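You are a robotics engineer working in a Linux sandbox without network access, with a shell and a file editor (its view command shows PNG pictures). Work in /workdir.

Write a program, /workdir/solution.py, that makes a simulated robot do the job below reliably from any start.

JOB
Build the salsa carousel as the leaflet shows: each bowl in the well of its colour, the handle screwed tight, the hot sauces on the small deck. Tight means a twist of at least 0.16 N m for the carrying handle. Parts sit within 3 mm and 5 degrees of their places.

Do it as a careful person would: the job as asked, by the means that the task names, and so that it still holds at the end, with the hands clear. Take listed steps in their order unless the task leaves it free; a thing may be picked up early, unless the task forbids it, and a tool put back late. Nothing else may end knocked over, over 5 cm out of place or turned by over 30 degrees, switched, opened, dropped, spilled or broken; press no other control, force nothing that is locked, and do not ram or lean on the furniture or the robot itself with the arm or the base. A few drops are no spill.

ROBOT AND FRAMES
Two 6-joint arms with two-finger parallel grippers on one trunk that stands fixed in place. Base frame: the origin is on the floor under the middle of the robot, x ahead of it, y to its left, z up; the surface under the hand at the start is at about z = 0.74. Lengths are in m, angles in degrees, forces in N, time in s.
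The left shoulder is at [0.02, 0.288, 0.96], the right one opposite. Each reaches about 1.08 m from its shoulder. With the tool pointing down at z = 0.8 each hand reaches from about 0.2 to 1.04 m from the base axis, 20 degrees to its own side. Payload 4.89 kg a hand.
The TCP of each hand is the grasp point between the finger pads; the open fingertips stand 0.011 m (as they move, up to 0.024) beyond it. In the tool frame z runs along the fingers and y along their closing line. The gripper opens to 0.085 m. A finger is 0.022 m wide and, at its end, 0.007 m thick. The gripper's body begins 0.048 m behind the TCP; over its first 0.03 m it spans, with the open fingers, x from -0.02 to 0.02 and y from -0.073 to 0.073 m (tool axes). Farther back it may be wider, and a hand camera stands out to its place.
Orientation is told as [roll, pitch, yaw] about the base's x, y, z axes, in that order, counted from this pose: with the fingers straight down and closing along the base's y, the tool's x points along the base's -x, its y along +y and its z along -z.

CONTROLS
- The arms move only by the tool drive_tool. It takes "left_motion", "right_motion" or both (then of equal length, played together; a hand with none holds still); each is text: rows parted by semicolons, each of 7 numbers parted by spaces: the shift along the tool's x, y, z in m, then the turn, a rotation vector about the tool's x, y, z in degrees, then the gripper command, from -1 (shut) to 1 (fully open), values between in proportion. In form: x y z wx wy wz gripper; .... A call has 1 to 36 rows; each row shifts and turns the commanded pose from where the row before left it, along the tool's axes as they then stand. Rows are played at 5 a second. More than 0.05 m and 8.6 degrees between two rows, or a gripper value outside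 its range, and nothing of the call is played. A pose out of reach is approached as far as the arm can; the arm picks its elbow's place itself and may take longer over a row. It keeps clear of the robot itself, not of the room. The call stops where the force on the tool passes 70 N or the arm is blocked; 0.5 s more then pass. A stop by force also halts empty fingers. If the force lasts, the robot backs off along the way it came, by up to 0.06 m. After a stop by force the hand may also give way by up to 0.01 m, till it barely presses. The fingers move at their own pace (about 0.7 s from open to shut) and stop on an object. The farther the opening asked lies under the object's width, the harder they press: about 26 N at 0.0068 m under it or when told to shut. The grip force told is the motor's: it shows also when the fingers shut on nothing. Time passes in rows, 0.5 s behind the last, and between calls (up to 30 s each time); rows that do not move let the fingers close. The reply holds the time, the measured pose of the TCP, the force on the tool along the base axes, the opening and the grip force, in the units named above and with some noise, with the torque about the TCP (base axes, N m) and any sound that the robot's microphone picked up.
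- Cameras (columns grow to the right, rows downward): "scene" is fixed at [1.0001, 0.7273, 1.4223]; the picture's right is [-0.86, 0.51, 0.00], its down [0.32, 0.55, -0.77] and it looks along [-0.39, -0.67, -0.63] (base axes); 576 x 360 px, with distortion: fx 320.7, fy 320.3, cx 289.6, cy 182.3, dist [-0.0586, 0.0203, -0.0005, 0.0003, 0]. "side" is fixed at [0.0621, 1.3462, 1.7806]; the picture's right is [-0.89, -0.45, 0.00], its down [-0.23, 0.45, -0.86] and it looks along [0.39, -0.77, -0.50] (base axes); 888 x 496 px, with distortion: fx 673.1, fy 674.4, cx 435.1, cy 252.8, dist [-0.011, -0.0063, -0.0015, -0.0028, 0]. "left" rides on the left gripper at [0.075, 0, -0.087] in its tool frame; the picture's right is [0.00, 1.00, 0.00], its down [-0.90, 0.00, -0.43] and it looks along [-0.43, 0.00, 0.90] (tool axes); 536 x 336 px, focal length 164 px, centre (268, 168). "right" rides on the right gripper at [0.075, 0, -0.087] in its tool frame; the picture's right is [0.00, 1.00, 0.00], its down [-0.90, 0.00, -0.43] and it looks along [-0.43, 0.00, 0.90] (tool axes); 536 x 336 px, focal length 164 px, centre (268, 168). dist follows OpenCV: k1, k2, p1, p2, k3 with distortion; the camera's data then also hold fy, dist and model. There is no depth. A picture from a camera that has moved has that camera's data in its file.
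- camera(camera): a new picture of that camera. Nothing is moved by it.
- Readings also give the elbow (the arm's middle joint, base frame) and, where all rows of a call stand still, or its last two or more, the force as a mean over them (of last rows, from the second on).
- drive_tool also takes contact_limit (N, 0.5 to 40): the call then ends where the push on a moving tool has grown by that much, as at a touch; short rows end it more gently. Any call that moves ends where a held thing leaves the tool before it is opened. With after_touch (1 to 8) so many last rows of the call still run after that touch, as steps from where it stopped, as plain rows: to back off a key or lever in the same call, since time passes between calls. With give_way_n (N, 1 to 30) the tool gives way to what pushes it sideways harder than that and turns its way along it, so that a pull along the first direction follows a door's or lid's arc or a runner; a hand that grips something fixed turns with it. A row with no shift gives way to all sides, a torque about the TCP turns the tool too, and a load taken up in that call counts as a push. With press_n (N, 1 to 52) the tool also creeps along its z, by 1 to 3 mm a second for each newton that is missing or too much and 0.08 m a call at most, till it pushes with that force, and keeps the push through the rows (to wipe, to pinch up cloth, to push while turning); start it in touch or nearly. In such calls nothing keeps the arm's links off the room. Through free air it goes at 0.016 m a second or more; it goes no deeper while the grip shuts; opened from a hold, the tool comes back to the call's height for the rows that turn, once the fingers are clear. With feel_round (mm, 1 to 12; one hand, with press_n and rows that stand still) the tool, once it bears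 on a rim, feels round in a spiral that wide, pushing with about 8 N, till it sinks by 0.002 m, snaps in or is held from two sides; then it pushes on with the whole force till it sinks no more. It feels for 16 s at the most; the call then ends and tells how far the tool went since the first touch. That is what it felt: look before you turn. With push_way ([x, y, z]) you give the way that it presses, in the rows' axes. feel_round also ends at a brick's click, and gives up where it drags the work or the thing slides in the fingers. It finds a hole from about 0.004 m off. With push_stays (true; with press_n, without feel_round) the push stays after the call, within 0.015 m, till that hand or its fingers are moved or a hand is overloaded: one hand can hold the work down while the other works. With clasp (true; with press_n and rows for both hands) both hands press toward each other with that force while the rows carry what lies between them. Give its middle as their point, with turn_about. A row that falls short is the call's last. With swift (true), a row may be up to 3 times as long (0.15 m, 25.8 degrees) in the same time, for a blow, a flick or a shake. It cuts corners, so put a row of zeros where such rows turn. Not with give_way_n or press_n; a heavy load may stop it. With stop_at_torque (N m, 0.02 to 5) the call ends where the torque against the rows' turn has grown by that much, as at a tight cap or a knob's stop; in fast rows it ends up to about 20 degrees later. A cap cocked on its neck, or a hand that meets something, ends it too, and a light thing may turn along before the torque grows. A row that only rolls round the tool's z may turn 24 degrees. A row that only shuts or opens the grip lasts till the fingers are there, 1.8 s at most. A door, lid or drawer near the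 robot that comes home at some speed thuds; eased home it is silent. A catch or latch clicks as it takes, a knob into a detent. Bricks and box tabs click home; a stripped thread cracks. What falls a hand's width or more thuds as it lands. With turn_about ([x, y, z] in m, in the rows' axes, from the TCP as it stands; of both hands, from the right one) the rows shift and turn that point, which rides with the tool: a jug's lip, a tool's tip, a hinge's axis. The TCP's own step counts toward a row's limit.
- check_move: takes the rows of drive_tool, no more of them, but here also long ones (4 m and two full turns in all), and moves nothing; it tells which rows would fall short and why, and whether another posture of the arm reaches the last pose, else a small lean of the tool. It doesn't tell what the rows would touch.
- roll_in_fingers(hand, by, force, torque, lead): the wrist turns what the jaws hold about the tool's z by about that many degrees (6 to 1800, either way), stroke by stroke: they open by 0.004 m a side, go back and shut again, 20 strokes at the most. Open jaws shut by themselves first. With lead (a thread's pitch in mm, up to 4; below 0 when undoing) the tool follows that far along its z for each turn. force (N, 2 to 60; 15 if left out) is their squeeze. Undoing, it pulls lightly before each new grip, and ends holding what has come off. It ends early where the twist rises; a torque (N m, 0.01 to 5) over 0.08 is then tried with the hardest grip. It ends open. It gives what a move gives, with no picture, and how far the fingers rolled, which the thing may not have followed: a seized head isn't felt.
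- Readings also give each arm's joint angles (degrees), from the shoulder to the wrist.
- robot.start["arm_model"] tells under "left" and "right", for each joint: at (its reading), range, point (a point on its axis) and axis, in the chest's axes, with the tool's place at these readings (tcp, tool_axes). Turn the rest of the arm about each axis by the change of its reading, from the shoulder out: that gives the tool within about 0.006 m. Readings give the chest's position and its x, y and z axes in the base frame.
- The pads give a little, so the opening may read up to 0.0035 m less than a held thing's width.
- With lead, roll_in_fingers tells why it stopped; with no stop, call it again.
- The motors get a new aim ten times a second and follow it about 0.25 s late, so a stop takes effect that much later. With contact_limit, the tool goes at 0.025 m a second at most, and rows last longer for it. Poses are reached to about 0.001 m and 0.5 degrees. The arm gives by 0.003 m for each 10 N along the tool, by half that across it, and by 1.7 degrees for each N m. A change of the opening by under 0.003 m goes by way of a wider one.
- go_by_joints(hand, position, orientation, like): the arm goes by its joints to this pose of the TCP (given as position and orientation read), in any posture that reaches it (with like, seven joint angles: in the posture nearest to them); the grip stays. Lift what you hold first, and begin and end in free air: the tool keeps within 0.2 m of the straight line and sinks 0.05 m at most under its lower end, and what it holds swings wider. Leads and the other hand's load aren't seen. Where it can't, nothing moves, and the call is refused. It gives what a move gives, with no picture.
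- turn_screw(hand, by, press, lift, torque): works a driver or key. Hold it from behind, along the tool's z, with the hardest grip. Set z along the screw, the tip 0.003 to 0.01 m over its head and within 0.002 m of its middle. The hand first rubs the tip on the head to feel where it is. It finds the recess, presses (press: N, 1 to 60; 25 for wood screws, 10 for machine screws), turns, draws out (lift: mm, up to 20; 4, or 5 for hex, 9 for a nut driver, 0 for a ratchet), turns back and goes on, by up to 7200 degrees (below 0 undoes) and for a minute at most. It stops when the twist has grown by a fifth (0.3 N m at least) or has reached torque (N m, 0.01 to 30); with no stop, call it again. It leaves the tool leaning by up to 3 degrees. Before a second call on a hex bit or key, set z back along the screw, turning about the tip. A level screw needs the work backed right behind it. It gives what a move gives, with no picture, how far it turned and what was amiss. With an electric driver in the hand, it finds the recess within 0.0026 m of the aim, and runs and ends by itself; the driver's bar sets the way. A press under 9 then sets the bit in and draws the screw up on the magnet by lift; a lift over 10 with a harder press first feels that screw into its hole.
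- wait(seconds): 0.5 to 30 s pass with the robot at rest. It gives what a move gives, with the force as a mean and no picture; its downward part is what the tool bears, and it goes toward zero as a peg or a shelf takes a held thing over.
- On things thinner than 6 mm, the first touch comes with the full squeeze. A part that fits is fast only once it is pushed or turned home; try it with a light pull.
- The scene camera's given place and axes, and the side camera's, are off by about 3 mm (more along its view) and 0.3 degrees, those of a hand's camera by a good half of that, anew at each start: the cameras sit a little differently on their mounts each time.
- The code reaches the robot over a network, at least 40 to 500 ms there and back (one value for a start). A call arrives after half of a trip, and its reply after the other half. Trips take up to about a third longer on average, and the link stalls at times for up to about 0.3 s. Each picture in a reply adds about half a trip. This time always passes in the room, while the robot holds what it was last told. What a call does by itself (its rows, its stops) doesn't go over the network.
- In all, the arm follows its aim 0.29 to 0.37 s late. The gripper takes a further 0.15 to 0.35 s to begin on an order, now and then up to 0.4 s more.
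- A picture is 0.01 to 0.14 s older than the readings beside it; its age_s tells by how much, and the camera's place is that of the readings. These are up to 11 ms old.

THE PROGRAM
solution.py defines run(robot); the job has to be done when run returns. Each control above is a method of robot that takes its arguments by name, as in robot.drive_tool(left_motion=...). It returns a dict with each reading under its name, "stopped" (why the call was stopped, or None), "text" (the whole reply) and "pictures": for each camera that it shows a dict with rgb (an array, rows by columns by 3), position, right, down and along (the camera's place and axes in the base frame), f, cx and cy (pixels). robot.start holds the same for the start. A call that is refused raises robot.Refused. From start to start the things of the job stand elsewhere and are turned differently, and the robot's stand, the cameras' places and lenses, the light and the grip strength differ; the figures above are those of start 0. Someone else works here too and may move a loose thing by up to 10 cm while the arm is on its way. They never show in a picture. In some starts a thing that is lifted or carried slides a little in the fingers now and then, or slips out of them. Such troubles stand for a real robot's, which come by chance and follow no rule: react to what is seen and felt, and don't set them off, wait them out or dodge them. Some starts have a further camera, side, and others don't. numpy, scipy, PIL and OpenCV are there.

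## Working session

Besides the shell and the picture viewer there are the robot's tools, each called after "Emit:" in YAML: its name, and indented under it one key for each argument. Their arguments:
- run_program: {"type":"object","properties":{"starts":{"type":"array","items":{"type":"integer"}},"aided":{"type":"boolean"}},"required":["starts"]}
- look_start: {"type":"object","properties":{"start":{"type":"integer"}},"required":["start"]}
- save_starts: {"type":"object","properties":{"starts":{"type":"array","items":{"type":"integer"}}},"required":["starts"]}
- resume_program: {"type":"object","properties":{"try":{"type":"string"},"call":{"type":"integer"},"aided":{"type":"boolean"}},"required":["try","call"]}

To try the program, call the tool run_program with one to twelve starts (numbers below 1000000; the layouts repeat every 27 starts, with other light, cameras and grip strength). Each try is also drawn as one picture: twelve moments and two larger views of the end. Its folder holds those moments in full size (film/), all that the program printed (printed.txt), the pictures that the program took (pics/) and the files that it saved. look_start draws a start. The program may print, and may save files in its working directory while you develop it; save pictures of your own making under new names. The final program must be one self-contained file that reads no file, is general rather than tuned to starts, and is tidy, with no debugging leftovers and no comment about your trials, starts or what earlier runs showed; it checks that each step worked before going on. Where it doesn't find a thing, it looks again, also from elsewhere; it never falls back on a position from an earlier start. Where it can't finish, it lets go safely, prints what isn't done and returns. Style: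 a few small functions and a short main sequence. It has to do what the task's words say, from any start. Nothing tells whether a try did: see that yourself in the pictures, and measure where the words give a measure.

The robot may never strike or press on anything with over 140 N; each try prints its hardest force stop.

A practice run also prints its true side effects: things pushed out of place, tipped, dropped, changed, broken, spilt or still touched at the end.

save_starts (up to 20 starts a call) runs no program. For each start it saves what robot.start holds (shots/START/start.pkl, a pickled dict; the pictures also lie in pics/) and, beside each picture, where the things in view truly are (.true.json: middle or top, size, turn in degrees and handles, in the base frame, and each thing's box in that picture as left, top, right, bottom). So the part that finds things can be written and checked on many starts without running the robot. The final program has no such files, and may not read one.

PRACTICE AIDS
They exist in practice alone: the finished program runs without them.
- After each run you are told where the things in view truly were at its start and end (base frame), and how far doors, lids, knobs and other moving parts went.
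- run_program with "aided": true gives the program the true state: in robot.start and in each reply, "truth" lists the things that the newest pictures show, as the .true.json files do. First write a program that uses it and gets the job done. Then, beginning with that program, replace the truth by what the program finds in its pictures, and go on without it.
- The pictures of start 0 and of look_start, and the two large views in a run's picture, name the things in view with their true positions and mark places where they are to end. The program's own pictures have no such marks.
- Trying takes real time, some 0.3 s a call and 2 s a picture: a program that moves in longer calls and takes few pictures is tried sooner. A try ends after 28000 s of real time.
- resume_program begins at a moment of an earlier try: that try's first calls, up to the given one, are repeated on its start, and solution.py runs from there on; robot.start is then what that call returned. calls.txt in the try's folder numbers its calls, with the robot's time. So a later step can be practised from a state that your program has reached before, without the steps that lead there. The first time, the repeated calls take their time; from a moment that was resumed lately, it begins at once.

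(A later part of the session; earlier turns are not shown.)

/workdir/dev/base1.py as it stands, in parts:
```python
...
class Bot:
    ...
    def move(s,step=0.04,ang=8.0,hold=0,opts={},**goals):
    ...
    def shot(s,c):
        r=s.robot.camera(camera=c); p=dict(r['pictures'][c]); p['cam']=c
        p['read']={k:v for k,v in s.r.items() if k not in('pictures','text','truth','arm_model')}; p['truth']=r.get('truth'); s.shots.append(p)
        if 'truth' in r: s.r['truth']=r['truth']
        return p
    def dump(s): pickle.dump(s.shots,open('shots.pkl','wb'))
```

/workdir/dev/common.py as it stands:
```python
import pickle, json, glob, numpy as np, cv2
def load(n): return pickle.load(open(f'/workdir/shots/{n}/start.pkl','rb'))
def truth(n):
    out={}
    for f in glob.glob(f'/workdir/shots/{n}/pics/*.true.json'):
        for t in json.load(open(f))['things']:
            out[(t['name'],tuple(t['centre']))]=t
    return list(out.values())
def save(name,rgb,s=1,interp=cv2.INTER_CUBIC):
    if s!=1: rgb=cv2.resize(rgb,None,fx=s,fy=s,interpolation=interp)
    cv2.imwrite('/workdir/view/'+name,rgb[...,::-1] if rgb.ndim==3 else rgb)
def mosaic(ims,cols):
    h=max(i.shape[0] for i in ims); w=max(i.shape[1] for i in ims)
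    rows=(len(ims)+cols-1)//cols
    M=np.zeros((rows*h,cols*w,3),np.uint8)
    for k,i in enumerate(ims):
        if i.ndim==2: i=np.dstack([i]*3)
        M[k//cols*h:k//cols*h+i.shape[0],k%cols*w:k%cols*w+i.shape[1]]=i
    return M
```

Emit:
run_program:
  starts: [2]

```text
start 2: the program ran to its end; ended at 115 s after 89 calls; force stops 0; side effects: none; picture: runs/006_start2/film.png
truly, at the start (base frame, m): carousel foot middle [0.647, -0.016, 0.823], turned 90.0 degrees; bearing ring middle [0.73, -0.35, 0.755], turned 173.0 degrees; large deck middle [0.776, 0.264, 0.768], turned 96.0 degrees; spacer tube middle [0.752, -0.292, 0.775], turned 12.0 degrees; small deck middle [0.858, -0.307, 0.767], turned 81.0 degrees; red salsa bowl middle [0.9, -0.151, 0.758], turned -24.0 degrees; green salsa bowl middle [0.767, -0.537, 0.758], turned -115.0 degrees; yellow salsa bowl middle [0.719, -0.161, 0.758], turned 50.0 degrees; blue salsa bowl middle [0.599, -0.458, 0.768], turned -169.0 degrees; hot sauce bottle middle [0.567, 0.145, 0.788], turned 177.0 degrees; hot sauce bottle middle [0.815, 0.077, 0.788], turned 20.0 degrees; hot sauce bottle middle [0.637, -0.137, 0.788], turned 120.0 degrees; carrying handle middle [0.627, -0.383, 0.798], turned 110.0 degrees; deck board middle [0.763, 0.24, 0.745], turned -90.0 degrees
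truly, at the end (base frame, m): carousel foot middle [0.647, -0.016, 0.823], turned 90.0 degrees; bearing ring middle [0.73, -0.35, 0.755], turned 173.0 degrees; large deck middle [0.776, 0.264, 0.768], turned 96.0 degrees; spacer tube middle [0.752, -0.292, 0.775], turned 12.0 degrees; small deck middle [0.858, -0.307, 0.767], turned 81.0 degrees; red salsa bowl middle [0.9, -0.151, 0.758], turned -24.0 degrees; green salsa bowl middle [0.767, -0.537, 0.758], turned -115.0 degrees; yellow salsa bowl middle [0.719, -0.161, 0.758], turned 50.0 degrees; blue salsa bowl middle [0.599, -0.458, 0.768], turned -169.0 degrees; hot sauce bottle middle [0.567, 0.145, 0.788], turned 177.0 degrees; hot sauce bottle middle [0.815, 0.077, 0.788], turned 20.0 degrees; hot sauce bottle middle [0.637, -0.137, 0.788], turned 120.0 degrees; carrying handle middle [0.627, -0.383, 0.798], turned 110.0 degrees; bowl board middle [0.763, -0.35, 0.75], turned -90.0 degrees; deck board middle [0.763, 0.24, 0.745], turned -90.0 degrees; carousel leaflet middle [1.064, -0.031, 0.873], turned -89.0 degrees
fast [[-0.1, 2.0, 0.3], [1.3, 1.9, -0.3], [2.7, 0.3, 2.4], [-0.8, 1.7, 3.4], [2.7, -1.6, 0.5]]
hold [[-1.3, -2.3, -1.0], [-3.5, 0.0, -3.8], [-1.6, -0.1, -0.7], [0.2, 0.6, 1.9], [2.4, -4.8, -1.1]]
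z10 [[0.8, -4.0, -0.8], [0.3, -3.0, 1.0], [1.5, -0.8, -0.3], [1.7, -0.8, 0.0], [0.3, -1.2, 2.0]]
x.5 [[0.3, -2.2, 1.2], [0.7, -1.3, 1.6], [0.9, -1.0, 0.6], [0.3, -1.1, 0.9], [0.6, -0.3, -0.1], [1.0, 0.0, 0.0], [0.6, -0.1, 0.0], [1.1, -0.1, -0.2], [0.5, 0.0, 0.0], [0.8, 0.5, -0.2], [0.5, 0.5, 1.0], [0.1, 0.5, 0.9], [-0.1, -0.4, -0.1], [-0.7, -0.3, -0.1], [0.6, -0.7, 0.3], [0.8, -0.4, 0.1]]
settle [[-1.8, 2.6], [1.0, -0.3], [-0.3, -0.3], [0.5, -1.0], [-0.2, -0.1], [-0.1, -0.3]]
settle [[-1.0, -0.4], [0.4, 0.9], [0.4, 0.7], [-0.7, 0.2], [-0.6, 0.1], [0.8, -0.2]]
settle [[0.4, 0.8], [0.2, -0.6], [-0.3, 0.4], [-1.3, -0.3], [-0.5, 0.3], [0.3, -0.5]]
settle [[-1.4, 0.2], [-0.9, -0.5], [1.0, 0.8], [0.1, -0.0], [0.2, 0.2], [-0.7, -0.6]]
settle [[0.7, 1.0], [0.2, -0.1], [-0.6, 0.7], [-0.5, 0.6], [0.0, -0.2], [-0.6, -0.5]]
settle [[-1.5, -0.9], [0.4, 0.2], [0.5, 0.3], [-0.5, -0.6], [-0.3, 0.9], [0.3, -0.3]]
```

```bash
cd /workdir; cat dev/base1.py - > solution.py <<'E'
def run(robot):
    b=Bot(robot); b.quiet=True
    for x,y,p,w in [(0.55,-0.48,10,0),(0.68,-0.48,0,0),(0.80,-0.48,-25,0),(0.76,-0.48,0,90),(0.55,-0.48,0,90),(0.55,-0.33,0,90),(0.76,-0.33,0,90),(0.8,-0.22,-25,0),(0.68,-0.18,0,0),(0.55,-0.1,10,0),(0.55,-0.18,0,-90),(0.76,-0.18,0,-90),(0.76,-0.03,0,-90),(0.55,-0.03,0,-90)]:
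        b.move(right=[x,y,0.99,0,p,w],left=[x,y+0.45,0.99,0,p,w],hold=1); b.shot('right'); b.shot('left')
    b.dump()
E
```

```text
(no output)
```

Emit:
run_program:
  starts: [28,30,32,35,36,37,40,44,45,46,49,51]
  aided: true

```text
start 28: the program ran to its end; ended at 54 s after 42 calls; force stops 0; side effects: none; picture: runs/007_start28/film.png
truly, at the start (base frame, m): carousel foot middle [0.638, -0.108, 0.823], turned -89.0 degrees; bearing ring middle [0.862, -0.517, 0.745], turned -39.0 degrees; large deck middle [0.654, 0.286, 0.768], turned -112.0 degrees; spacer tube middle [0.415, -0.531, 0.751], turned 87.0 degrees; small deck middle [0.685, -0.297, 0.767], turned -146.0 degrees; red salsa bowl middle [0.716, -0.489, 0.768], turned -54.0 degrees; green salsa bowl middle [0.516, -0.384, 0.768], turned -5.0 degrees; yellow salsa bowl middle [0.49, -0.205, 0.758], turned 45.0 degrees; blue salsa bowl middle [0.585, -0.599, 0.758], turned -177.0 degrees; hot sauce bottle middle [0.485, -0.075, 0.788], turned -47.0 degrees; hot sauce bottle middle [0.475, 0.23, 0.798], turned 25.0 degrees; hot sauce bottle middle [0.732, 0.017, 0.788], turned -114.0 degrees; carrying handle middle [0.504, -0.281, 0.798], turned 175.0 degrees; bowl board middle [0.613, -0.4, 0.75], turned -90.0 degrees; deck board middle [0.613, 0.19, 0.745], turned -90.0 degrees
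truly, at the end (base frame, m): carousel foot middle [0.638, -0.108, 0.823], turned -89.0 degrees; bearing ring middle [0.862, -0.517, 0.745], turned -39.0 degrees; large deck middle [0.654, 0.286, 0.768], turned -112.0 degrees; spacer tube middle [0.415, -0.531, 0.751], turned 87.0 degrees; small deck middle [0.685, -0.297, 0.767], turned -146.0 degrees; red salsa bowl middle [0.716, -0.489, 0.768], turned -54.0 degrees; green salsa bowl middle [0.516, -0.384, 0.768], turned -5.0 degrees; yellow salsa bowl middle [0.49, -0.205, 0.758], turned 45.0 degrees; blue salsa bowl middle [0.585, -0.599, 0.758], turned -177.0 degrees; hot sauce bottle middle [0.485, -0.075, 0.788], turned -47.0 degrees; hot sauce bottle middle [0.475, 0.23, 0.798], turned 25.0 degrees; hot sauce bottle middle [0.732, 0.017, 0.788], turned -114.0 degrees; carrying handle middle [0.504, -0.281, 0.798], turned 175.0 degrees; folded blue t-shirt middle [0.643, 0.598, 0.771], turned -89.0 degrees; folded blue t-shirt middle [0.647, 0.591, 0.75], turned -91.0 degrees; deck board middle [0.613, 0.19, 0.745], turned -90.0 degrees

start 30: the program ran to its end; ended at 36 s after 42 calls; force stops 0; side effects: none; picture: runs/007_start30/film.png
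truly, at the start (base frame, m): carousel foot middle [0.719, -0.032, 0.823], turned -21.0 degrees; bearing ring middle [0.876, -0.395, 0.745], turned 32.0 degrees; large deck middle [0.68, 0.239, 0.768], turned -1.0 degrees; spacer tube middle [0.505, -0.267, 0.775], turned -97.0 degrees; small deck middle [0.717, -0.248, 0.767], turned -90.0 degrees; red salsa bowl middle [0.533, 0.024, 0.758], turned 19.0 degrees; green salsa bowl middle [0.646, -0.41, 0.768], turned 177.0 degrees; yellow salsa bowl middle [0.549, -0.158, 0.765], turned 77.0 degrees; blue salsa bowl middle [0.475, -0.428, 0.768], turned 23.0 degrees; hot sauce bottle middle [0.523, 0.365, 0.798], turned 150.0 degrees; hot sauce bottle middle [0.583, -0.064, 0.788], turned 5.0 degrees; hot sauce bottle middle [0.466, -0.089, 0.788], turned 32.0 degrees; carrying handle middle [0.632, -0.524, 0.754], turned 0.0 degrees; deck board middle [0.663, 0.24, 0.745], turned -90.0 degrees; bowl board middle [0.638, -0.319, 0.75], turned -90.0 degrees
truly, at the end (base frame, m): carousel foot middle [0.719, -0.032, 0.823], turned -21.0 degrees; bearing ring middle [0.876, -0.395, 0.745], turned 32.0 degrees; large deck middle [0.68, 0.239, 0.768], turned -1.0 degrees; spacer tube middle [0.505, -0.267, 0.775], turned -97.0 degrees; small deck middle [0.717, -0.248, 0.767], turned -90.0 degrees; red salsa bowl middle [0.533, 0.024, 0.758], turned 19.0 degrees; green salsa bowl middle [0.646, -0.41, 0.768], turned 177.0 degrees; yellow salsa bowl middle [0.549, -0.158, 0.765], turned 77.0 degrees; blue salsa bowl middle [0.475, -0.428, 0.768], turned 23.0 degrees; hot sauce bottle middle [0.523, 0.365, 0.798], turned 150.0 degrees; hot sauce bottle middle [0.583, -0.064, 0.788], turned 5.0 degrees; hot sauce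 bottle middle [0.466, -0.089, 0.788], turned 32.0 degrees; carrying handle middle [0.632, -0.524, 0.754], turned 0.0 degrees; deck board middle [0.663, 0.24, 0.745], turned -90.0 degrees; folded blue t-shirt middle [0.693, 0.648, 0.771], turned -89.0 degrees; folded blue t-shirt middle [0.697, 0.641, 0.75], turned -91.0 degrees
  stopped: stopped in row 8 (right hand): the arm was blocked; the commanded pose is now the measured one
  stopped: stopped in row 3 (right hand): the arm was blocked; the commanded pose is now the measured one

start 32: the program ran to its end; ended at 35 s after 42 calls; force stops 0; side effects: none; picture: runs/007_start32/film.png
truly, at the start (base frame, m): carousel foot middle [0.754, -0.077, 0.823], turned 14.0 degrees; bearing ring middle [0.603, -0.505, 0.753], turned 23.0 degrees; large deck middle [0.765, 0.286, 0.768], turned -100.0 degrees; spacer tube middle [0.949, -0.297, 0.765], turned -165.0 degrees; small deck middle [0.816, -0.304, 0.767], turned 96.0 degrees; red salsa bowl middle [0.581, -0.357, 0.765], turned 20.0 degrees; green salsa bowl middle [0.837, -0.479, 0.768], turned 24.0 degrees; yellow salsa bowl middle [0.643, -0.238, 0.768], turned 0.0 degrees; blue salsa bowl middle [0.606, -0.137, 0.758], turned -166.0 degrees; hot sauce bottle middle [0.597, 0.084, 0.788], turned 19.0 degrees; hot sauce bottle middle [0.764, 0.107, 0.788], turned -32.0 degrees; hot sauce bottle middle [0.916, 0.06, 0.788], turned -99.0 degrees; carrying handle middle [0.921, -0.474, 0.798], turned -174.0 degrees; bowl board middle [0.763, -0.35, 0.75], turned -90.0 degrees; deck board middle [0.744, 0.259, 0.745], turned -89.0 degrees
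truly, at the end (base frame, m): carousel foot middle [0.754, -0.077, 0.823], turned 14.0 degrees; bearing ring middle [0.603, -0.505, 0.753], turned 23.0 degrees; large deck middle [0.765, 0.286, 0.768], turned -100.0 degrees; spacer tube middle [0.949, -0.297, 0.765], turned -165.0 degrees; small deck middle [0.816, -0.304, 0.767], turned 96.0 degrees; red salsa bowl middle [0.581, -0.357, 0.765], turned 20.0 degrees; green salsa bowl middle [0.837, -0.479, 0.768], turned 24.0 degrees; yellow salsa bowl middle [0.643, -0.238, 0.768], turned 0.0 degrees; blue salsa bowl middle [0.606, -0.137, 0.758], turned -166.0 degrees; hot sauce bottle middle [0.597, 0.084, 0.788], turned 19.0 degrees; hot sauce bottle middle [0.764, 0.107, 0.788], turned -32.0 degrees; hot sauce bottle middle [0.916, 0.06, 0.788], turned -99.0 degrees; carrying handle middle [0.921, -0.474, 0.798], turned -174.0 degrees; deck board middle [0.744, 0.259, 0.745], turned -89.0 degrees; folded blue t-shirt middle [0.793, 0.648, 0.771], turned -89.0 degrees; folded blue t-shirt middle [0.797, 0.641, 0.75], turned -91.0 degrees
  stopped: stopped in row 7 (right hand): the arm was blocked; the commanded pose is now the measured one
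  stopped: stopped in row 3 (right hand): the arm was blocked; the commanded pose is now the measured one

start 35: the program ran to its end; ended at 39 s after 42 calls; force stops 0; side effects: none; picture: runs/007_start35/film.png
truly, at the start (base frame, m): carousel foot middle [0.773, -0.131, 0.823], turned 169.0 degrees; bearing ring middle [0.909, -0.448, 0.745], turned 30.0 degrees; large deck middle [0.754, 0.1, 0.768], turned 87.0 degrees; spacer tube middle [0.643, -0.324, 0.775], turned 173.0 degrees; small deck middle [0.793, -0.33, 0.767], turned -90.0 degrees; red salsa bowl middle [0.612, -0.423, 0.768], turned -79.0 degrees; green salsa bowl middle [0.602, -0.568, 0.763], turned 74.0 degrees; yellow salsa bowl middle [0.793, -0.485, 0.768], turned -41.0 degrees; blue salsa bowl middle [0.859, -0.575, 0.758], turned -67.0 degrees; hot sauce bottle middle [0.515, 0.046, 0.788], turned 11.0 degrees; hot sauce bottle middle [0.63, 0.374, 0.755], turned -178.0 degrees; hot sauce bottle middle [0.642, -0.056, 0.788], turned -82.0 degrees; carrying handle middle [0.522, -0.432, 0.788], turned 2.0 degrees; bowl board middle [0.713, -0.4, 0.75], turned -90.0 degrees; deck board middle [0.713, 0.19, 0.745], turned -90.0 degrees
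truly, at the end (base frame, m): carousel foot middle [0.773, -0.131, 0.823], turned 169.0 degrees; bearing ring middle [0.909, -0.448, 0.745], turned 30.0 degrees; large deck middle [0.754, 0.1, 0.768], turned 87.0 degrees; spacer tube middle [0.643, -0.324, 0.775], turned 173.0 degrees; small deck middle [0.793, -0.33, 0.767], turned -90.0 degrees; red salsa bowl middle [0.612, -0.423, 0.768], turned -79.0 degrees; green salsa bowl middle [0.602, -0.568, 0.763], turned 74.0 degrees; yellow salsa bowl middle [0.793, -0.485, 0.768], turned -41.0 degrees; blue salsa bowl middle [0.859, -0.575, 0.758], turned -67.0 degrees; hot sauce bottle middle [0.515, 0.046, 0.788], turned 11.0 degrees; hot sauce bottle middle [0.63, 0.374, 0.755], turned -178.0 degrees; hot sauce bottle middle [0.642, -0.056, 0.788], turned -82.0 degrees; carrying handle middle [0.522, -0.432, 0.788], turned 2.0 degrees; folded blue t-shirt middle [0.743, 0.598, 0.771], turned -89.0 degrees; folded blue t-shirt middle [0.747, 0.591, 0.75], turned -91.0 degrees; deck board middle [0.713, 0.19, 0.745], turned -90.0 degrees

start 36: the program ran to its end; ended at 41 s after 42 calls; force stops 0; side effects: none; picture: runs/007_start36/film.png
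truly, at the start (base frame, m): carousel foot middle [0.641, -0.016, 0.823], turned -166.0 degrees; bearing ring middle [0.81, -0.358, 0.755], turned 33.0 degrees; large deck middle [0.8, 0.39, 0.768], turned -101.0 degrees; spacer tube middle [0.868, -0.479, 0.765], turned -88.0 degrees; small deck middle [0.793, -0.23, 0.767], turned -90.0 degrees; red salsa bowl middle [0.731, -0.363, 0.768], turned -93.0 degrees; green salsa bowl middle [0.587, -0.439, 0.768], turned -56.0 degrees; yellow salsa bowl middle [0.85, -0.042, 0.758], turned 84.0 degrees; blue salsa bowl middle [0.585, -0.189, 0.768], turned -9.0 degrees; hot sauce bottle middle [0.546, 0.369, 0.798], turned -129.0 degrees; hot sauce bottle middle [0.61, 0.389, 0.798], turned -36.0 degrees; hot sauce bottle middle [0.552, 0.127, 0.788], turned 28.0 degrees; carrying handle middle [0.756, -0.506, 0.754], turned 6.0 degrees; bowl board middle [0.713, -0.3, 0.75], turned -90.0 degrees; deck board middle [0.71, 0.299, 0.745], turned -93.0 degrees
truly, at the end (base frame, m): carousel foot middle [0.641, -0.016, 0.823], turned -166.0 degrees; bearing ring middle [0.81, -0.358, 0.755], turned 33.0 degrees; large deck middle [0.8, 0.39, 0.768], turned -101.0 degrees; spacer tube middle [0.868, -0.479, 0.765], turned -88.0 degrees; small deck middle [0.793, -0.23, 0.767], turned -90.0 degrees; red salsa bowl middle [0.731, -0.363, 0.768], turned -93.0 degrees; green salsa bowl middle [0.587, -0.439, 0.768], turned -56.0 degrees; yellow salsa bowl middle [0.85, -0.042, 0.758], turned 84.0 degrees; blue salsa bowl middle [0.585, -0.189, 0.768], turned -9.0 degrees; hot sauce bottle middle [0.546, 0.369, 0.798], turned -129.0 degrees; hot sauce bottle middle [0.61, 0.389, 0.798], turned -36.0 degrees; hot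 sauce bottle middle [0.552, 0.127, 0.788], turned 28.0 degrees; carrying handle middle [0.756, -0.506, 0.754], turned 6.0 degrees; deck board middle [0.71, 0.299, 0.745], turned -93.0 degrees; bowl board middle [0.713, -0.3, 0.75], turned -90.0 degrees; folded blue t-shirt middle [0.743, 0.698, 0.771], turned -89.0 degrees
  stopped: stopped in row 3 (right hand): the arm was blocked; the commanded pose is now the measured one
  stopped: stopped in row 2 (right hand): the arm was blocked (forearm on something outside); the commanded pose is now the measured one
  stopped: stopped in row 4 (right hand): the arm was blocked (forearm on something outside); the commanded pose is now the measured one
  stopped: stopped in row 5 (right hand): the arm was blocked; the commanded pose is now the measured one
  stopped: stopped in row 6 (right hand): the arm was blocked (forearm on something outside); the commanded pose is now the measured one

start 37: the program ran to its end; ended at 41 s after 42 calls; force stops 0; side effects: none; picture: runs/007_start37/film.png
truly, at the start (base frame, m): carousel foot middle [0.71, -0.002, 0.823], turned -89.0 degrees; bearing ring middle [0.606, -0.364, 0.755], turned 33.0 degrees; large deck middle [0.756, 0.307, 0.768], turned 3.0 degrees; spacer tube middle [0.854, -0.099, 0.765], turned -49.0 degrees; small deck middle [0.793, -0.23, 0.767], turned -90.0 degrees; red salsa bowl middle [0.666, -0.229, 0.768], turned -97.0 degrees; green salsa bowl middle [0.769, -0.473, 0.758], turned -2.0 degrees; yellow salsa bowl middle [0.542, -0.107, 0.758], turned -83.0 degrees; blue salsa bowl middle [0.54, -0.009, 0.758], turned -19.0 degrees; hot sauce bottle middle [0.606, 0.282, 0.798], turned 122.0 degrees; hot sauce bottle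 middle [0.637, 0.149, 0.788], turned -125.0 degrees; hot sauce bottle middle [0.573, 0.106, 0.754], turned 7.0 degrees; carrying handle middle [0.904, -0.339, 0.788], turned -160.0 degrees; bowl board middle [0.713, -0.3, 0.75], turned -90.0 degrees; deck board middle [0.706, 0.305, 0.745], turned -87.0 degrees
truly, at the end (base frame, m): carousel foot middle [0.71, -0.002, 0.823], turned -89.0 degrees; bearing ring middle [0.606, -0.364, 0.755], turned 33.0 degrees; large deck middle [0.756, 0.307, 0.768], turned 3.0 degrees; spacer tube middle [0.854, -0.099, 0.765], turned -49.0 degrees; small deck middle [0.793, -0.23, 0.767], turned -90.0 degrees; red salsa bowl middle [0.666, -0.229, 0.768], turned -97.0 degrees; green salsa bowl middle [0.769, -0.473, 0.758], turned -2.0 degrees; yellow salsa bowl middle [0.542, -0.107, 0.758], turned -83.0 degrees; blue salsa bowl middle [0.54, -0.009, 0.758], turned -19.0 degrees; hot sauce bottle middle [0.606, 0.282, 0.798], turned 122.0 degrees; hot sauce bottle middle [0.637, 0.149, 0.788], turned -125.0 degrees; hot sauce bottle middle [0.573, 0.106, 0.754], turned 7.0 degrees; carrying handle middle [0.904, -0.339, 0.788], turned -160.0 degrees; deck board middle [0.706, 0.305, 0.745], turned -87.0 degrees; folded blue t-shirt middle [0.743, 0.698, 0.771], turned -89.0 degrees; bowl board middle [0.713, -0.3, 0.75], turned -90.0 degrees
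  stopped: stopped in row 7 (right hand): the arm was blocked; the commanded pose is now the measured one
  stopped: stopped in row 3 (right hand): the arm was blocked; the commanded pose is now the measured one
  stopped: stopped in row 3 (right hand): the arm was blocked (forearm on something outside); the commanded pose is now the measured one
  stopped: stopped in row 5 (right hand): the arm was blocked; the commanded pose is now the measured one
  stopped: stopped in row 4 (right hand): the arm was blocked (forearm on something outside); the commanded pose is now the measured one

start 40: the program ran to its end; ended at 45 s after 42 calls; force stops 0; side effects: none; picture: runs/007_start40/film.png
truly, at the start (base frame, m): carousel foot middle [0.848, 0.0, 0.823], turned -90.0 degrees; bearing ring middle [1.051, -0.402, 0.745], turned -83.0 degrees; large deck middle [0.886, 0.351, 0.768], turned 170.0 degrees; spacer tube middle [0.793, -0.466, 0.765], turned -12.0 degrees; small deck middle [0.889, -0.176, 0.767], turned 159.0 degrees; red salsa bowl middle [0.67, -0.406, 0.768], turned 102.0 degrees; green salsa bowl middle [0.864, -0.497, 0.758], turned -130.0 degrees; yellow salsa bowl middle [0.647, -0.139, 0.765], turned 108.0 degrees; blue salsa bowl middle [0.696, -0.502, 0.758], turned 47.0 degrees; hot sauce bottle middle [0.739, 0.11, 0.788], turned 89.0 degrees; hot sauce bottle middle [0.805, 0.143, 0.788], turned -117.0 degrees; hot sauce bottle middle [0.665, 0.399, 0.798], turned 100.0 degrees; carrying handle middle [0.761, -0.345, 0.798], turned 104.0 degrees; deck board middle [0.813, 0.29, 0.745], turned -90.0 degrees; bowl board middle [0.813, -0.3, 0.75], turned -90.0 degrees
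truly, at the end (base frame, m): carousel foot middle [0.848, 0.0, 0.823], turned -90.0 degrees; bearing ring middle [1.051, -0.402, 0.745], turned -83.0 degrees; large deck middle [0.886, 0.351, 0.768], turned 170.0 degrees; spacer tube middle [0.793, -0.466, 0.765], turned -12.0 degrees; small deck middle [0.889, -0.176, 0.767], turned 159.0 degrees; red salsa bowl middle [0.67, -0.406, 0.768], turned 102.0 degrees; green salsa bowl middle [0.864, -0.497, 0.758], turned -130.0 degrees; yellow salsa bowl middle [0.647, -0.139, 0.765], turned 108.0 degrees; blue salsa bowl middle [0.696, -0.502, 0.758], turned 47.0 degrees; hot sauce bottle middle [0.739, 0.11, 0.788], turned 89.0 degrees; hot sauce bottle middle [0.805, 0.143, 0.788], turned -117.0 degrees; hot sauce bottle middle [0.665, 0.399, 0.798], turned 100.0 degrees; carrying handle middle [0.761, -0.345, 0.798], turned 104.0 degrees; deck board middle [0.813, 0.29, 0.745], turned -90.0 degrees; bowl board middle [0.813, -0.3, 0.75], turned -90.0 degrees
  stopped: stopped in row 5 (right hand): the arm was blocked; the commanded pose is now the measured one
  stopped: stopped in row 3 (right hand): the arm was blocked; the commanded pose is now the measured one
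  stopped: stopped in row 3 (right hand): the arm was blocked; the commanded pose is now the measured one
  stopped: stopped in row 5 (right hand): the arm was blocked; the commanded pose is now the measured one
  stopped: stopped in row 5 (right hand): the arm was blocked (forearm on something outside); the commanded pose is now the measured one

start 44: the program ran to its end; ended at 35 s after 42 calls; force stops 0; side effects: none; picture: runs/007_start44/film.png
truly, at the start (base frame, m): carousel foot middle [0.765, -0.087, 0.823], turned -105.0 degrees; bearing ring middle [0.653, -0.628, 0.745], turned -88.0 degrees; large deck middle [0.783, 0.295, 0.768], turned -89.0 degrees; spacer tube middle [0.912, -0.354, 0.751], turned 79.0 degrees; small deck middle [0.781, -0.333, 0.767], turned -91.0 degrees; red salsa bowl middle [0.516, -0.343, 0.764], turned 48.0 degrees; green salsa bowl middle [0.567, -0.53, 0.768], turned -55.0 degrees; yellow salsa bowl middle [0.65, -0.287, 0.768], turned 74.0 degrees; blue salsa bowl middle [0.798, -0.537, 0.768], turned 175.0 degrees; hot sauce bottle middle [0.552, -0.042, 0.788], turned -97.0 degrees; hot sauce bottle middle [0.829, 0.094, 0.798], turned -163.0 degrees; hot sauce bottle middle [0.573, 0.303, 0.798], turned 52.0 degrees; carrying handle middle [0.654, -0.469, 0.798], turned 138.0 degrees; deck board middle [0.705, 0.198, 0.745], turned -86.0 degrees; bowl board middle [0.7, -0.401, 0.75], turned -91.0 degrees
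truly, at the end (base frame, m): carousel foot middle [0.765, -0.087, 0.823], turned -105.0 degrees; bearing ring middle [0.653, -0.628, 0.745], turned -88.0 degrees; large deck middle [0.783, 0.295, 0.768], turned -89.0 degrees; spacer tube middle [0.912, -0.354, 0.751], turned 79.0 degrees; small deck middle [0.781, -0.333, 0.767], turned -91.0 degrees; red salsa bowl middle [0.516, -0.343, 0.764], turned 48.0 degrees; green salsa bowl middle [0.567, -0.53, 0.768], turned -55.0 degrees; yellow salsa bowl middle [0.65, -0.287, 0.768], turned 74.0 degrees; blue salsa bowl middle [0.798, -0.537, 0.768], turned 175.0 degrees; hot sauce bottle middle [0.552, -0.042, 0.788], turned -97.0 degrees; hot sauce bottle middle [0.829, 0.094, 0.798], turned -163.0 degrees; hot sauce bottle middle [0.573, 0.303, 0.798], turned 52.0 degrees; carrying handle middle [0.654, -0.469, 0.798], turned 138.0 degrees; folded blue t-shirt middle [0.743, 0.598, 0.771], turned -89.0 degrees; folded blue t-shirt middle [0.747, 0.591, 0.75], turned -91.0 degrees; deck board middle [0.705, 0.198, 0.745], turned -86.0 degrees

start 45: the program ran to its end; ended at 43 s after 42 calls; force stops 0; side effects: none; picture: runs/007_start45/film.png
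truly, at the start (base frame, m): carousel foot middle [0.689, 0.017, 0.823], turned -91.0 degrees; bearing ring middle [0.587, -0.272, 0.755], turned -50.0 degrees; large deck middle [0.7, 0.277, 0.768], turned -165.0 degrees; spacer tube middle [0.623, -0.178, 0.775], turned -148.0 degrees; small deck middle [0.741, -0.184, 0.767], turned 65.0 degrees; red salsa bowl middle [0.544, -0.01, 0.758], turned 152.0 degrees; green salsa bowl middle [0.653, -0.483, 0.758], turned 60.0 degrees; yellow salsa bowl middle [0.471, -0.264, 0.763], turned -73.0 degrees; blue salsa bowl middle [0.779, -0.324, 0.768], turned -168.0 degrees; hot sauce bottle middle [0.472, 0.042, 0.755], turned 166.0 degrees; hot sauce bottle middle [0.534, 0.101, 0.754], turned 19.0 degrees; hot sauce bottle middle [0.528, -0.101, 0.788], turned 132.0 degrees; carrying handle middle [0.578, -0.51, 0.788], turned -20.0 degrees; bowl board middle [0.659, -0.302, 0.75], turned -91.0 degrees; deck board middle [0.663, 0.29, 0.745], turned -90.0 degrees
truly, at the end (base frame, m): carousel foot middle [0.689, 0.017, 0.823], turned -91.0 degrees; bearing ring middle [0.587, -0.272, 0.755], turned -50.0 degrees; large deck middle [0.7, 0.277, 0.768], turned -165.0 degrees; spacer tube middle [0.623, -0.178, 0.775], turned -148.0 degrees; small deck middle [0.741, -0.184, 0.767], turned 65.0 degrees; red salsa bowl middle [0.544, -0.01, 0.758], turned 152.0 degrees; green salsa bowl middle [0.653, -0.483, 0.758], turned 60.0 degrees; yellow salsa bowl middle [0.471, -0.264, 0.763], turned -73.0 degrees; blue salsa bowl middle [0.779, -0.324, 0.768], turned -168.0 degrees; hot sauce bottle middle [0.472, 0.042, 0.755], turned 166.0 degrees; hot sauce bottle middle [0.534, 0.101, 0.754], turned 19.0 degrees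; hot sauce bottle middle [0.528, -0.101, 0.788], turned 132.0 degrees; carrying handle middle [0.578, -0.51, 0.788], turned -20.0 degrees; deck board middle [0.663, 0.29, 0.745], turned -90.0 degrees; folded blue t-shirt middle [0.693, 0.698, 0.771], turned -89.0 degrees; bowl board middle [0.659, -0.302, 0.75], turned -91.0 degrees
  stopped: stopped in row 6 (right hand): the arm was blocked; the commanded pose is now the measured one
  stopped: stopped in row 3 (right hand): the arm was blocked; the commanded pose is now the measured one
  stopped: stopped in row 3 (right hand): the arm was blocked; the commanded pose is now the measured one
  stopped: stopped in row 5 (right hand): the arm was blocked; the commanded pose is now the measured one
  stopped: stopped in row 5 (right hand): the arm was blocked (forearm on something outside); the commanded pose is now the measured one

start 46: the program ran to its end; ended at 34 s after 42 calls; force stops 0; side effects: none; picture: runs/007_start46/film.png
truly, at the start (base frame, m): carousel foot middle [0.66, 0.039, 0.823], turned -167.0 degrees; bearing ring middle [0.754, -0.316, 0.755], turned 175.0 degrees; large deck middle [0.801, 0.43, 0.768], turned -42.0 degrees; spacer tube middle [0.722, -0.433, 0.751], turned -175.0 degrees; small deck middle [0.768, -0.18, 0.767], turned -91.0 degrees; red salsa bowl middle [0.656, -0.183, 0.768], turned -170.0 degrees; green salsa bowl middle [0.622, -0.431, 0.758], turned -13.0 degrees; yellow salsa bowl middle [0.531, -0.18, 0.765], turned 31.0 degrees; blue salsa bowl middle [0.789, -0.426, 0.758], turned 53.0 degrees; hot sauce bottle middle [0.684, 0.178, 0.788], turned -58.0 degrees; hot sauce bottle middle [0.526, 0.156, 0.788], turned 37.0 degrees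; hot sauce bottle middle [0.52, 0.243, 0.788], turned 93.0 degrees; carrying handle middle [0.898, -0.279, 0.788], turned -64.0 degrees; bowl board middle [0.713, -0.25, 0.75], turned -90.0 degrees; deck board middle [0.713, 0.34, 0.745], turned -90.0 degrees
truly, at the end (base frame, m): carousel foot middle [0.66, 0.039, 0.823], turned -167.0 degrees; bearing ring middle [0.754, -0.316, 0.755], turned 175.0 degrees; large deck middle [0.801, 0.43, 0.768], turned -42.0 degrees; spacer tube middle [0.722, -0.433, 0.751], turned -175.0 degrees; small deck middle [0.768, -0.18, 0.767], turned -91.0 degrees; red salsa bowl middle [0.656, -0.183, 0.768], turned -170.0 degrees; green salsa bowl middle [0.622, -0.431, 0.758], turned -13.0 degrees; yellow salsa bowl middle [0.531, -0.18, 0.765], turned 31.0 degrees; blue salsa bowl middle [0.789, -0.426, 0.758], turned 53.0 degrees; hot sauce bottle middle [0.684, 0.178, 0.788], turned -58.0 degrees; hot sauce bottle middle [0.526, 0.156, 0.788], turned 37.0 degrees; hot sauce bottle middle [0.52, 0.243, 0.788], turned 93.0 degrees; carrying handle middle [0.898, -0.279, 0.788], turned -64.0 degrees; deck board middle [0.713, 0.34, 0.745], turned -90.0 degrees; bowl board middle [0.713, -0.25, 0.75], turned -90.0 degrees; folded blue t-shirt middle [0.743, 0.748, 0.771], turned -89.0 degrees
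  stopped: stopped in row 4 (right hand): the arm was blocked (forearm on something outside); the commanded pose is now the measured one
  stopped: stopped in row 3 (right hand): the arm was blocked; the commanded pose is now the measured one
  stopped: stopped in row 3 (right hand): the arm was blocked; the commanded pose is now the measured one
  stopped: stopped in row 3 (right hand): the arm was blocked; the commanded pose is now the measured one
  stopped: stopped in row 3 (right hand): the arm was blocked (forearm on something outside); the commanded pose is now the measured one

start 49: the program ran to its end; ended at 32 s after 42 calls; force stops 0; side effects: none; picture: runs/007_start49/film.png
truly, at the start (base frame, m): carousel foot middle [0.698, 0.05, 0.823], turned -90.0 degrees; bearing ring middle [0.836, -0.324, 0.754], turned 57.0 degrees; large deck middle [0.74, 0.417, 0.768], turned 179.0 degrees; spacer tube middle [0.804, -0.423, 0.765], turned -30.0 degrees; small deck middle [0.743, -0.18, 0.767], turned -90.0 degrees; red salsa bowl middle [0.529, -0.035, 0.758], turned 75.0 degrees; green salsa bowl middle [0.551, -0.394, 0.768], turned 92.0 degrees; yellow salsa bowl middle [0.621, -0.11, 0.768], turned -131.0 degrees; blue salsa bowl middle [0.483, -0.306, 0.765], turned -59.0 degrees; hot sauce bottle middle [0.57, 0.431, 0.798], turned -171.0 degrees; hot sauce bottle middle [0.523, 0.193, 0.788], turned 2.0 degrees; hot sauce bottle middle [0.611, 0.179, 0.788], turned -54.0 degrees; carrying handle middle [0.71, -0.336, 0.798], turned 89.0 degrees; bowl board middle [0.663, -0.25, 0.75], turned -90.0 degrees; deck board middle [0.663, 0.34, 0.745], turned -90.0 degrees
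truly, at the end (base frame, m): carousel foot middle [0.698, 0.05, 0.823], turned -90.0 degrees; bearing ring middle [0.836, -0.324, 0.754], turned 57.0 degrees; large deck middle [0.74, 0.417, 0.768], turned 179.0 degrees; spacer tube middle [0.804, -0.423, 0.765], turned -30.0 degrees; small deck middle [0.743, -0.18, 0.767], turned -90.0 degrees; red salsa bowl middle [0.529, -0.035, 0.758], turned 75.0 degrees; green salsa bowl middle [0.551, -0.394, 0.768], turned 92.0 degrees; yellow salsa bowl middle [0.621, -0.11, 0.768], turned -131.0 degrees; blue salsa bowl middle [0.483, -0.306, 0.765], turned -59.0 degrees; hot sauce bottle middle [0.57, 0.431, 0.798], turned -171.0 degrees; hot sauce bottle middle [0.523, 0.193, 0.788], turned 2.0 degrees; hot sauce bottle middle [0.611, 0.179, 0.788], turned -54.0 degrees; carrying handle middle [0.71, -0.336, 0.798], turned 89.0 degrees; deck board middle [0.663, 0.34, 0.745], turned -90.0 degrees; bowl board middle [0.663, -0.25, 0.75], turned -90.0 degrees; folded blue t-shirt middle [0.693, 0.748, 0.771], turned -89.0 degrees
  stopped: stopped in row 5 (right hand): the arm was blocked (forearm on something outside); the commanded pose is now the measured one
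  stopped: stopped in row 2 (right hand): the arm was blocked (forearm on something outside); the commanded pose is now the measured one
  stopped: stopped in row 3 (right hand): the arm was blocked; the commanded pose is now the measured one
  stopped: stopped in row 2 (right hand): the arm was blocked (forearm on something outside); the commanded pose is now the measured one
  stopped: stopped in row 4 (right hand): the arm was blocked (forearm on something outside); the commanded pose is now the measured one

start 51: the program ran to its end; ended at 32 s after 42 calls; force stops 0; side effects: none; picture: runs/007_start51/film.png
truly, at the start (base frame, m): carousel foot middle [0.732, 0.021, 0.823], turned 16.0 degrees; bearing ring middle [0.641, -0.421, 0.75], turned 128.0 degrees; large deck middle [0.729, 0.367, 0.768], turned 94.0 degrees; spacer tube middle [0.664, -0.271, 0.775], turned 54.0 degrees; small deck middle [0.852, -0.284, 0.767], turned 95.0 degrees; red salsa bowl middle [0.536, -0.045, 0.758], turned -90.0 degrees; green salsa bowl middle [0.575, -0.242, 0.768], turned 79.0 degrees; yellow salsa bowl middle [0.735, -0.297, 0.768], turned -172.0 degrees; blue salsa bowl middle [0.761, -0.439, 0.758], turned -65.0 degrees; hot sauce bottle middle [0.577, 0.538, 0.754], turned 2.0 degrees; hot sauce bottle middle [0.509, 0.463, 0.788], turned 17.0 degrees; hot sauce bottle middle [0.584, 0.037, 0.788], turned 128.0 degrees; carrying handle middle [0.569, -0.416, 0.788], turned 105.0 degrees; deck board middle [0.706, 0.343, 0.745], turned -87.0 degrees; bowl board middle [0.713, -0.25, 0.75], turned -90.0 degrees
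truly, at the end (base frame, m): carousel foot middle [0.732, 0.021, 0.823], turned 16.0 degrees; bearing ring middle [0.641, -0.421, 0.75], turned 128.0 degrees; large deck middle [0.729, 0.367, 0.768], turned 94.0 degrees; spacer tube middle [0.664, -0.271, 0.775], turned 54.0 degrees; small deck middle [0.852, -0.284, 0.767], turned 95.0 degrees; red salsa bowl middle [0.536, -0.045, 0.758], turned -90.0 degrees; green salsa bowl middle [0.575, -0.242, 0.768], turned 79.0 degrees; yellow salsa bowl middle [0.735, -0.297, 0.768], turned -172.0 degrees; blue salsa bowl middle [0.761, -0.439, 0.758], turned -65.0 degrees; hot sauce bottle middle [0.577, 0.538, 0.754], turned 2.0 degrees; hot sauce bottle middle [0.509, 0.463, 0.788], turned 17.0 degrees; hot sauce bottle middle [0.584, 0.037, 0.788], turned 128.0 degrees; carrying handle middle [0.569, -0.416, 0.788], turned 105.0 degrees; deck board middle [0.706, 0.343, 0.745], turned -87.0 degrees; bowl board middle [0.713, -0.25, 0.75], turned -90.0 degrees; folded blue t-shirt middle [0.743, 0.748, 0.771], turned -89.0 degrees
  stopped: stopped in row 3 (right hand): the arm was blocked (forearm on something outside); the commanded pose is now the measured one
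  stopped: stopped in row 3 (right hand): the arm was blocked (forearm on something outside); the commanded pose is now the measured one
  stopped: stopped in row 3 (right hand): the arm was blocked; the commanded pose is now the measured one
  stopped: stopped in row 3 (right hand): the arm was blocked (forearm on something outside); the commanded pose is now the measured one
  stopped: stopped in row 4 (right hand): the arm was blocked (forearm on something outside); the commanded pose is now the measured one
```

```bash
cd /workdir/dev; cat > fk.py <<'E'
from common import *
from scipy.spatial.transform import Rotation as Rot
AM=load(0)['arm_model']
def fk(h,q):
    m=AM[h]; R=np.eye(3); t=np.zeros(3); pts=[]; ax=[]
    for p,a,q0,qi in zip(m['point'],m['axis'],m['at'],q):
        p=np.array(p); a=np.array(a)
        pts.append(R@p+t+[0,0,.96]); ax.append(R@a)
        Q=Rot.from_rotvec(a*np.radians(qi-q0)).as_matrix()
        t=t+R@(p-Q@p); R=R@Q
    return np.array(pts),np.array(ax),R@m['tcp']+t+[0,0,.96]
if __name__=='__main__':
  np.set_printoptions(suppress=True,precision=3,linewidth=200)
  for n,off in ((28,-.4),(30,-.35),(32,-.35),(36,-.3),(46,-.25),(49,-.25)):
    S=[s for s in pickle.load(open(f'../runs/007_start{n}/shots.pkl','rb')) if s['cam']=='right']
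    print(n)
    for s in S[:5]:
        r=s['read']; P,A,t=fk('right',r['right_joint angles'])
        print('  ',r['right_position'],r['right_orientation'][1],'rel y: elbow %.3f w1 %.3f tcp %.3f'%(P[3,1]-off,P[4,1]-off,t[1]-off),'q1',r['right_joint angles'][0],(r['stopped'] or '')[30:62])
E
python3 fk.py; python3 -c "
from common import *
import glob
f=sorted(glob.glob('../runs/007_start46/film/*')); print(f[:3],len(f)); print(cv2.imread(f[0]).shape)
save('a.png',mosaic([load(n)['pictures']['side']['rgb'] for n in (4,19,21,26)],2))
"
```

```text
28
   [0.5498, -0.4792, 0.9894] 10.0 rel y: elbow -0.032 w1 -0.162 tcp -0.079 q1 -20.8 
   [0.681, -0.4791, 0.9898] 0.0 rel y: elbow -0.056 w1 -0.169 tcp -0.080 q1 -17.8 
   [0.7988, -0.4795, 0.9897] -24.9 rel y: elbow -0.068 w1 -0.173 tcp -0.079 q1 -17.4 
   [0.7602, -0.4801, 0.9902] -0.1 rel y: elbow -0.071 w1 -0.175 tcp -0.080 q1 -15.9 
   [0.5507, -0.4807, 0.9902] -0.1 rel y: elbow -0.019 w1 -0.159 tcp -0.081 q1 -22.8 
30
   [0.5503, -0.4806, 0.9902] 9.9 rel y: elbow -0.082 w1 -0.214 tcp -0.130 q1 -21.0 
   [0.6769, -0.4804, 0.9916] 0.2 rel y: elbow -0.106 w1 -0.221 tcp -0.130 q1 -18.1 
   [0.8017, -0.4816, 0.991] -25.0 rel y: elbow -0.119 w1 -0.225 tcp -0.132 q1 -17.5 
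   [0.7819, -0.4796, 0.9894] -13.7 rel y: elbow -0.130 w1 -0.254 tcp -0.130 q1 -19.4  the arm was blocked; the comman
   [0.7519, -0.4775, 0.9877] -12.2 rel y: elbow -0.125 w1 -0.251 tcp -0.128 q1 -19.9  the arm was blocked; the comman
32
   [0.5492, -0.4791, 0.9901] 10.1 rel y: elbow -0.082 w1 -0.213 tcp -0.129 q1 -20.9 
   [0.6812, -0.4806, 0.9891] 0.1 rel y: elbow -0.107 w1 -0.220 tcp -0.130 q1 -17.9 
   [0.7998, -0.4796, 0.9895] -24.8 rel y: elbow -0.118 w1 -0.223 tcp -0.129 q1 -17.4 
   [0.7826, -0.4798, 0.99] -14.3 rel y: elbow -0.130 w1 -0.254 tcp -0.130 q1 -19.5  the arm was blocked; the comman
   [0.7629, -0.4781, 0.9857] -12.8 rel y: elbow -0.127 w1 -0.252 tcp -0.129 q1 -19.8  the arm was blocked; the comman
36
   [0.5377, -0.4395, 1.0345] 2.8 rel y: elbow -0.112 w1 -0.229 tcp -0.139 q1 -18.1  the arm was blocked; the comman
   [0.5452, -0.4289, 1.0313] 2.8 rel y: elbow -0.114 w1 -0.221 tcp -0.129 q1 -16.6  the arm was blocked (forearm on
   [0.6022, -0.4281, 1.0196] -3.0 rel y: elbow -0.124 w1 -0.223 tcp -0.128 q1 -15.4  the arm was blocked (forearm on
   [0.6341, -0.4249, 1.0098] -2.1 rel y: elbow -0.133 w1 -0.225 tcp -0.125 q1 -14.4  the arm was blocked; the comman
   [0.6016, -0.431, 0.9977] -1.1 rel y: elbow -0.129 w1 -0.229 tcp -0.131 q1 -15.9  the arm was blocked (forearm on
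46
   [0.476, -0.3728, 0.9887] 3.0 rel y: elbow -0.152 w1 -0.227 tcp -0.123 q1 -11.8  the arm was blocked (forearm on
   [0.4938, -0.38, 0.9909] 2.9 rel y: elbow -0.155 w1 -0.233 tcp -0.130 q1 -12.3  the arm was blocked; the comman
   [0.5107, -0.3711, 0.9903] 1.1 rel y: elbow -0.159 w1 -0.226 tcp -0.121 q1 -10.8  the arm was blocked; the comman
   [0.5255, -0.3781, 0.991] 1.2 rel y: elbow -0.161 w1 -0.232 tcp -0.129 q1 -11.3  the arm was blocked; the comman
   [0.5272, -0.3705, 0.9867] 1.3 rel y: elbow -0.162 w1 -0.226 tcp -0.121 q1 -10.1  the arm was blocked (forearm on
49
   [0.5486, -0.3719, 0.999] 4.0 rel y: elbow -0.167 w1 -0.230 tcp -0.122 q1 -9.9  the arm was blocked (forearm on
   [0.5512, -0.3602, 0.9987] 4.0 rel y: elbow -0.167 w1 -0.221 tcp -0.111 q1 -8.4  the arm was blocked (forearm on
   [0.5807, -0.3725, 0.9991] 0.8 rel y: elbow -0.170 w1 -0.230 tcp -0.123 q1 -9.4  the arm was blocked; the comman
   [0.5871, -0.3621, 0.9973] 0.7 rel y: elbow -0.170 w1 -0.221 tcp -0.113 q1 -8.0  the arm was blocked (forearm on
   [0.5794, -0.3654, 0.9942] 0.9 rel y: elbow -0.170 w1 -0.222 tcp -0.115 q1 -8.3  the arm was blocked (forearm on
['../runs/007_start46/film/00_0s.png', '../runs/007_start46/film/01_6s.png', '../runs/007_start46/film/02_6s.png'] 12
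(400, 640, 3)
```

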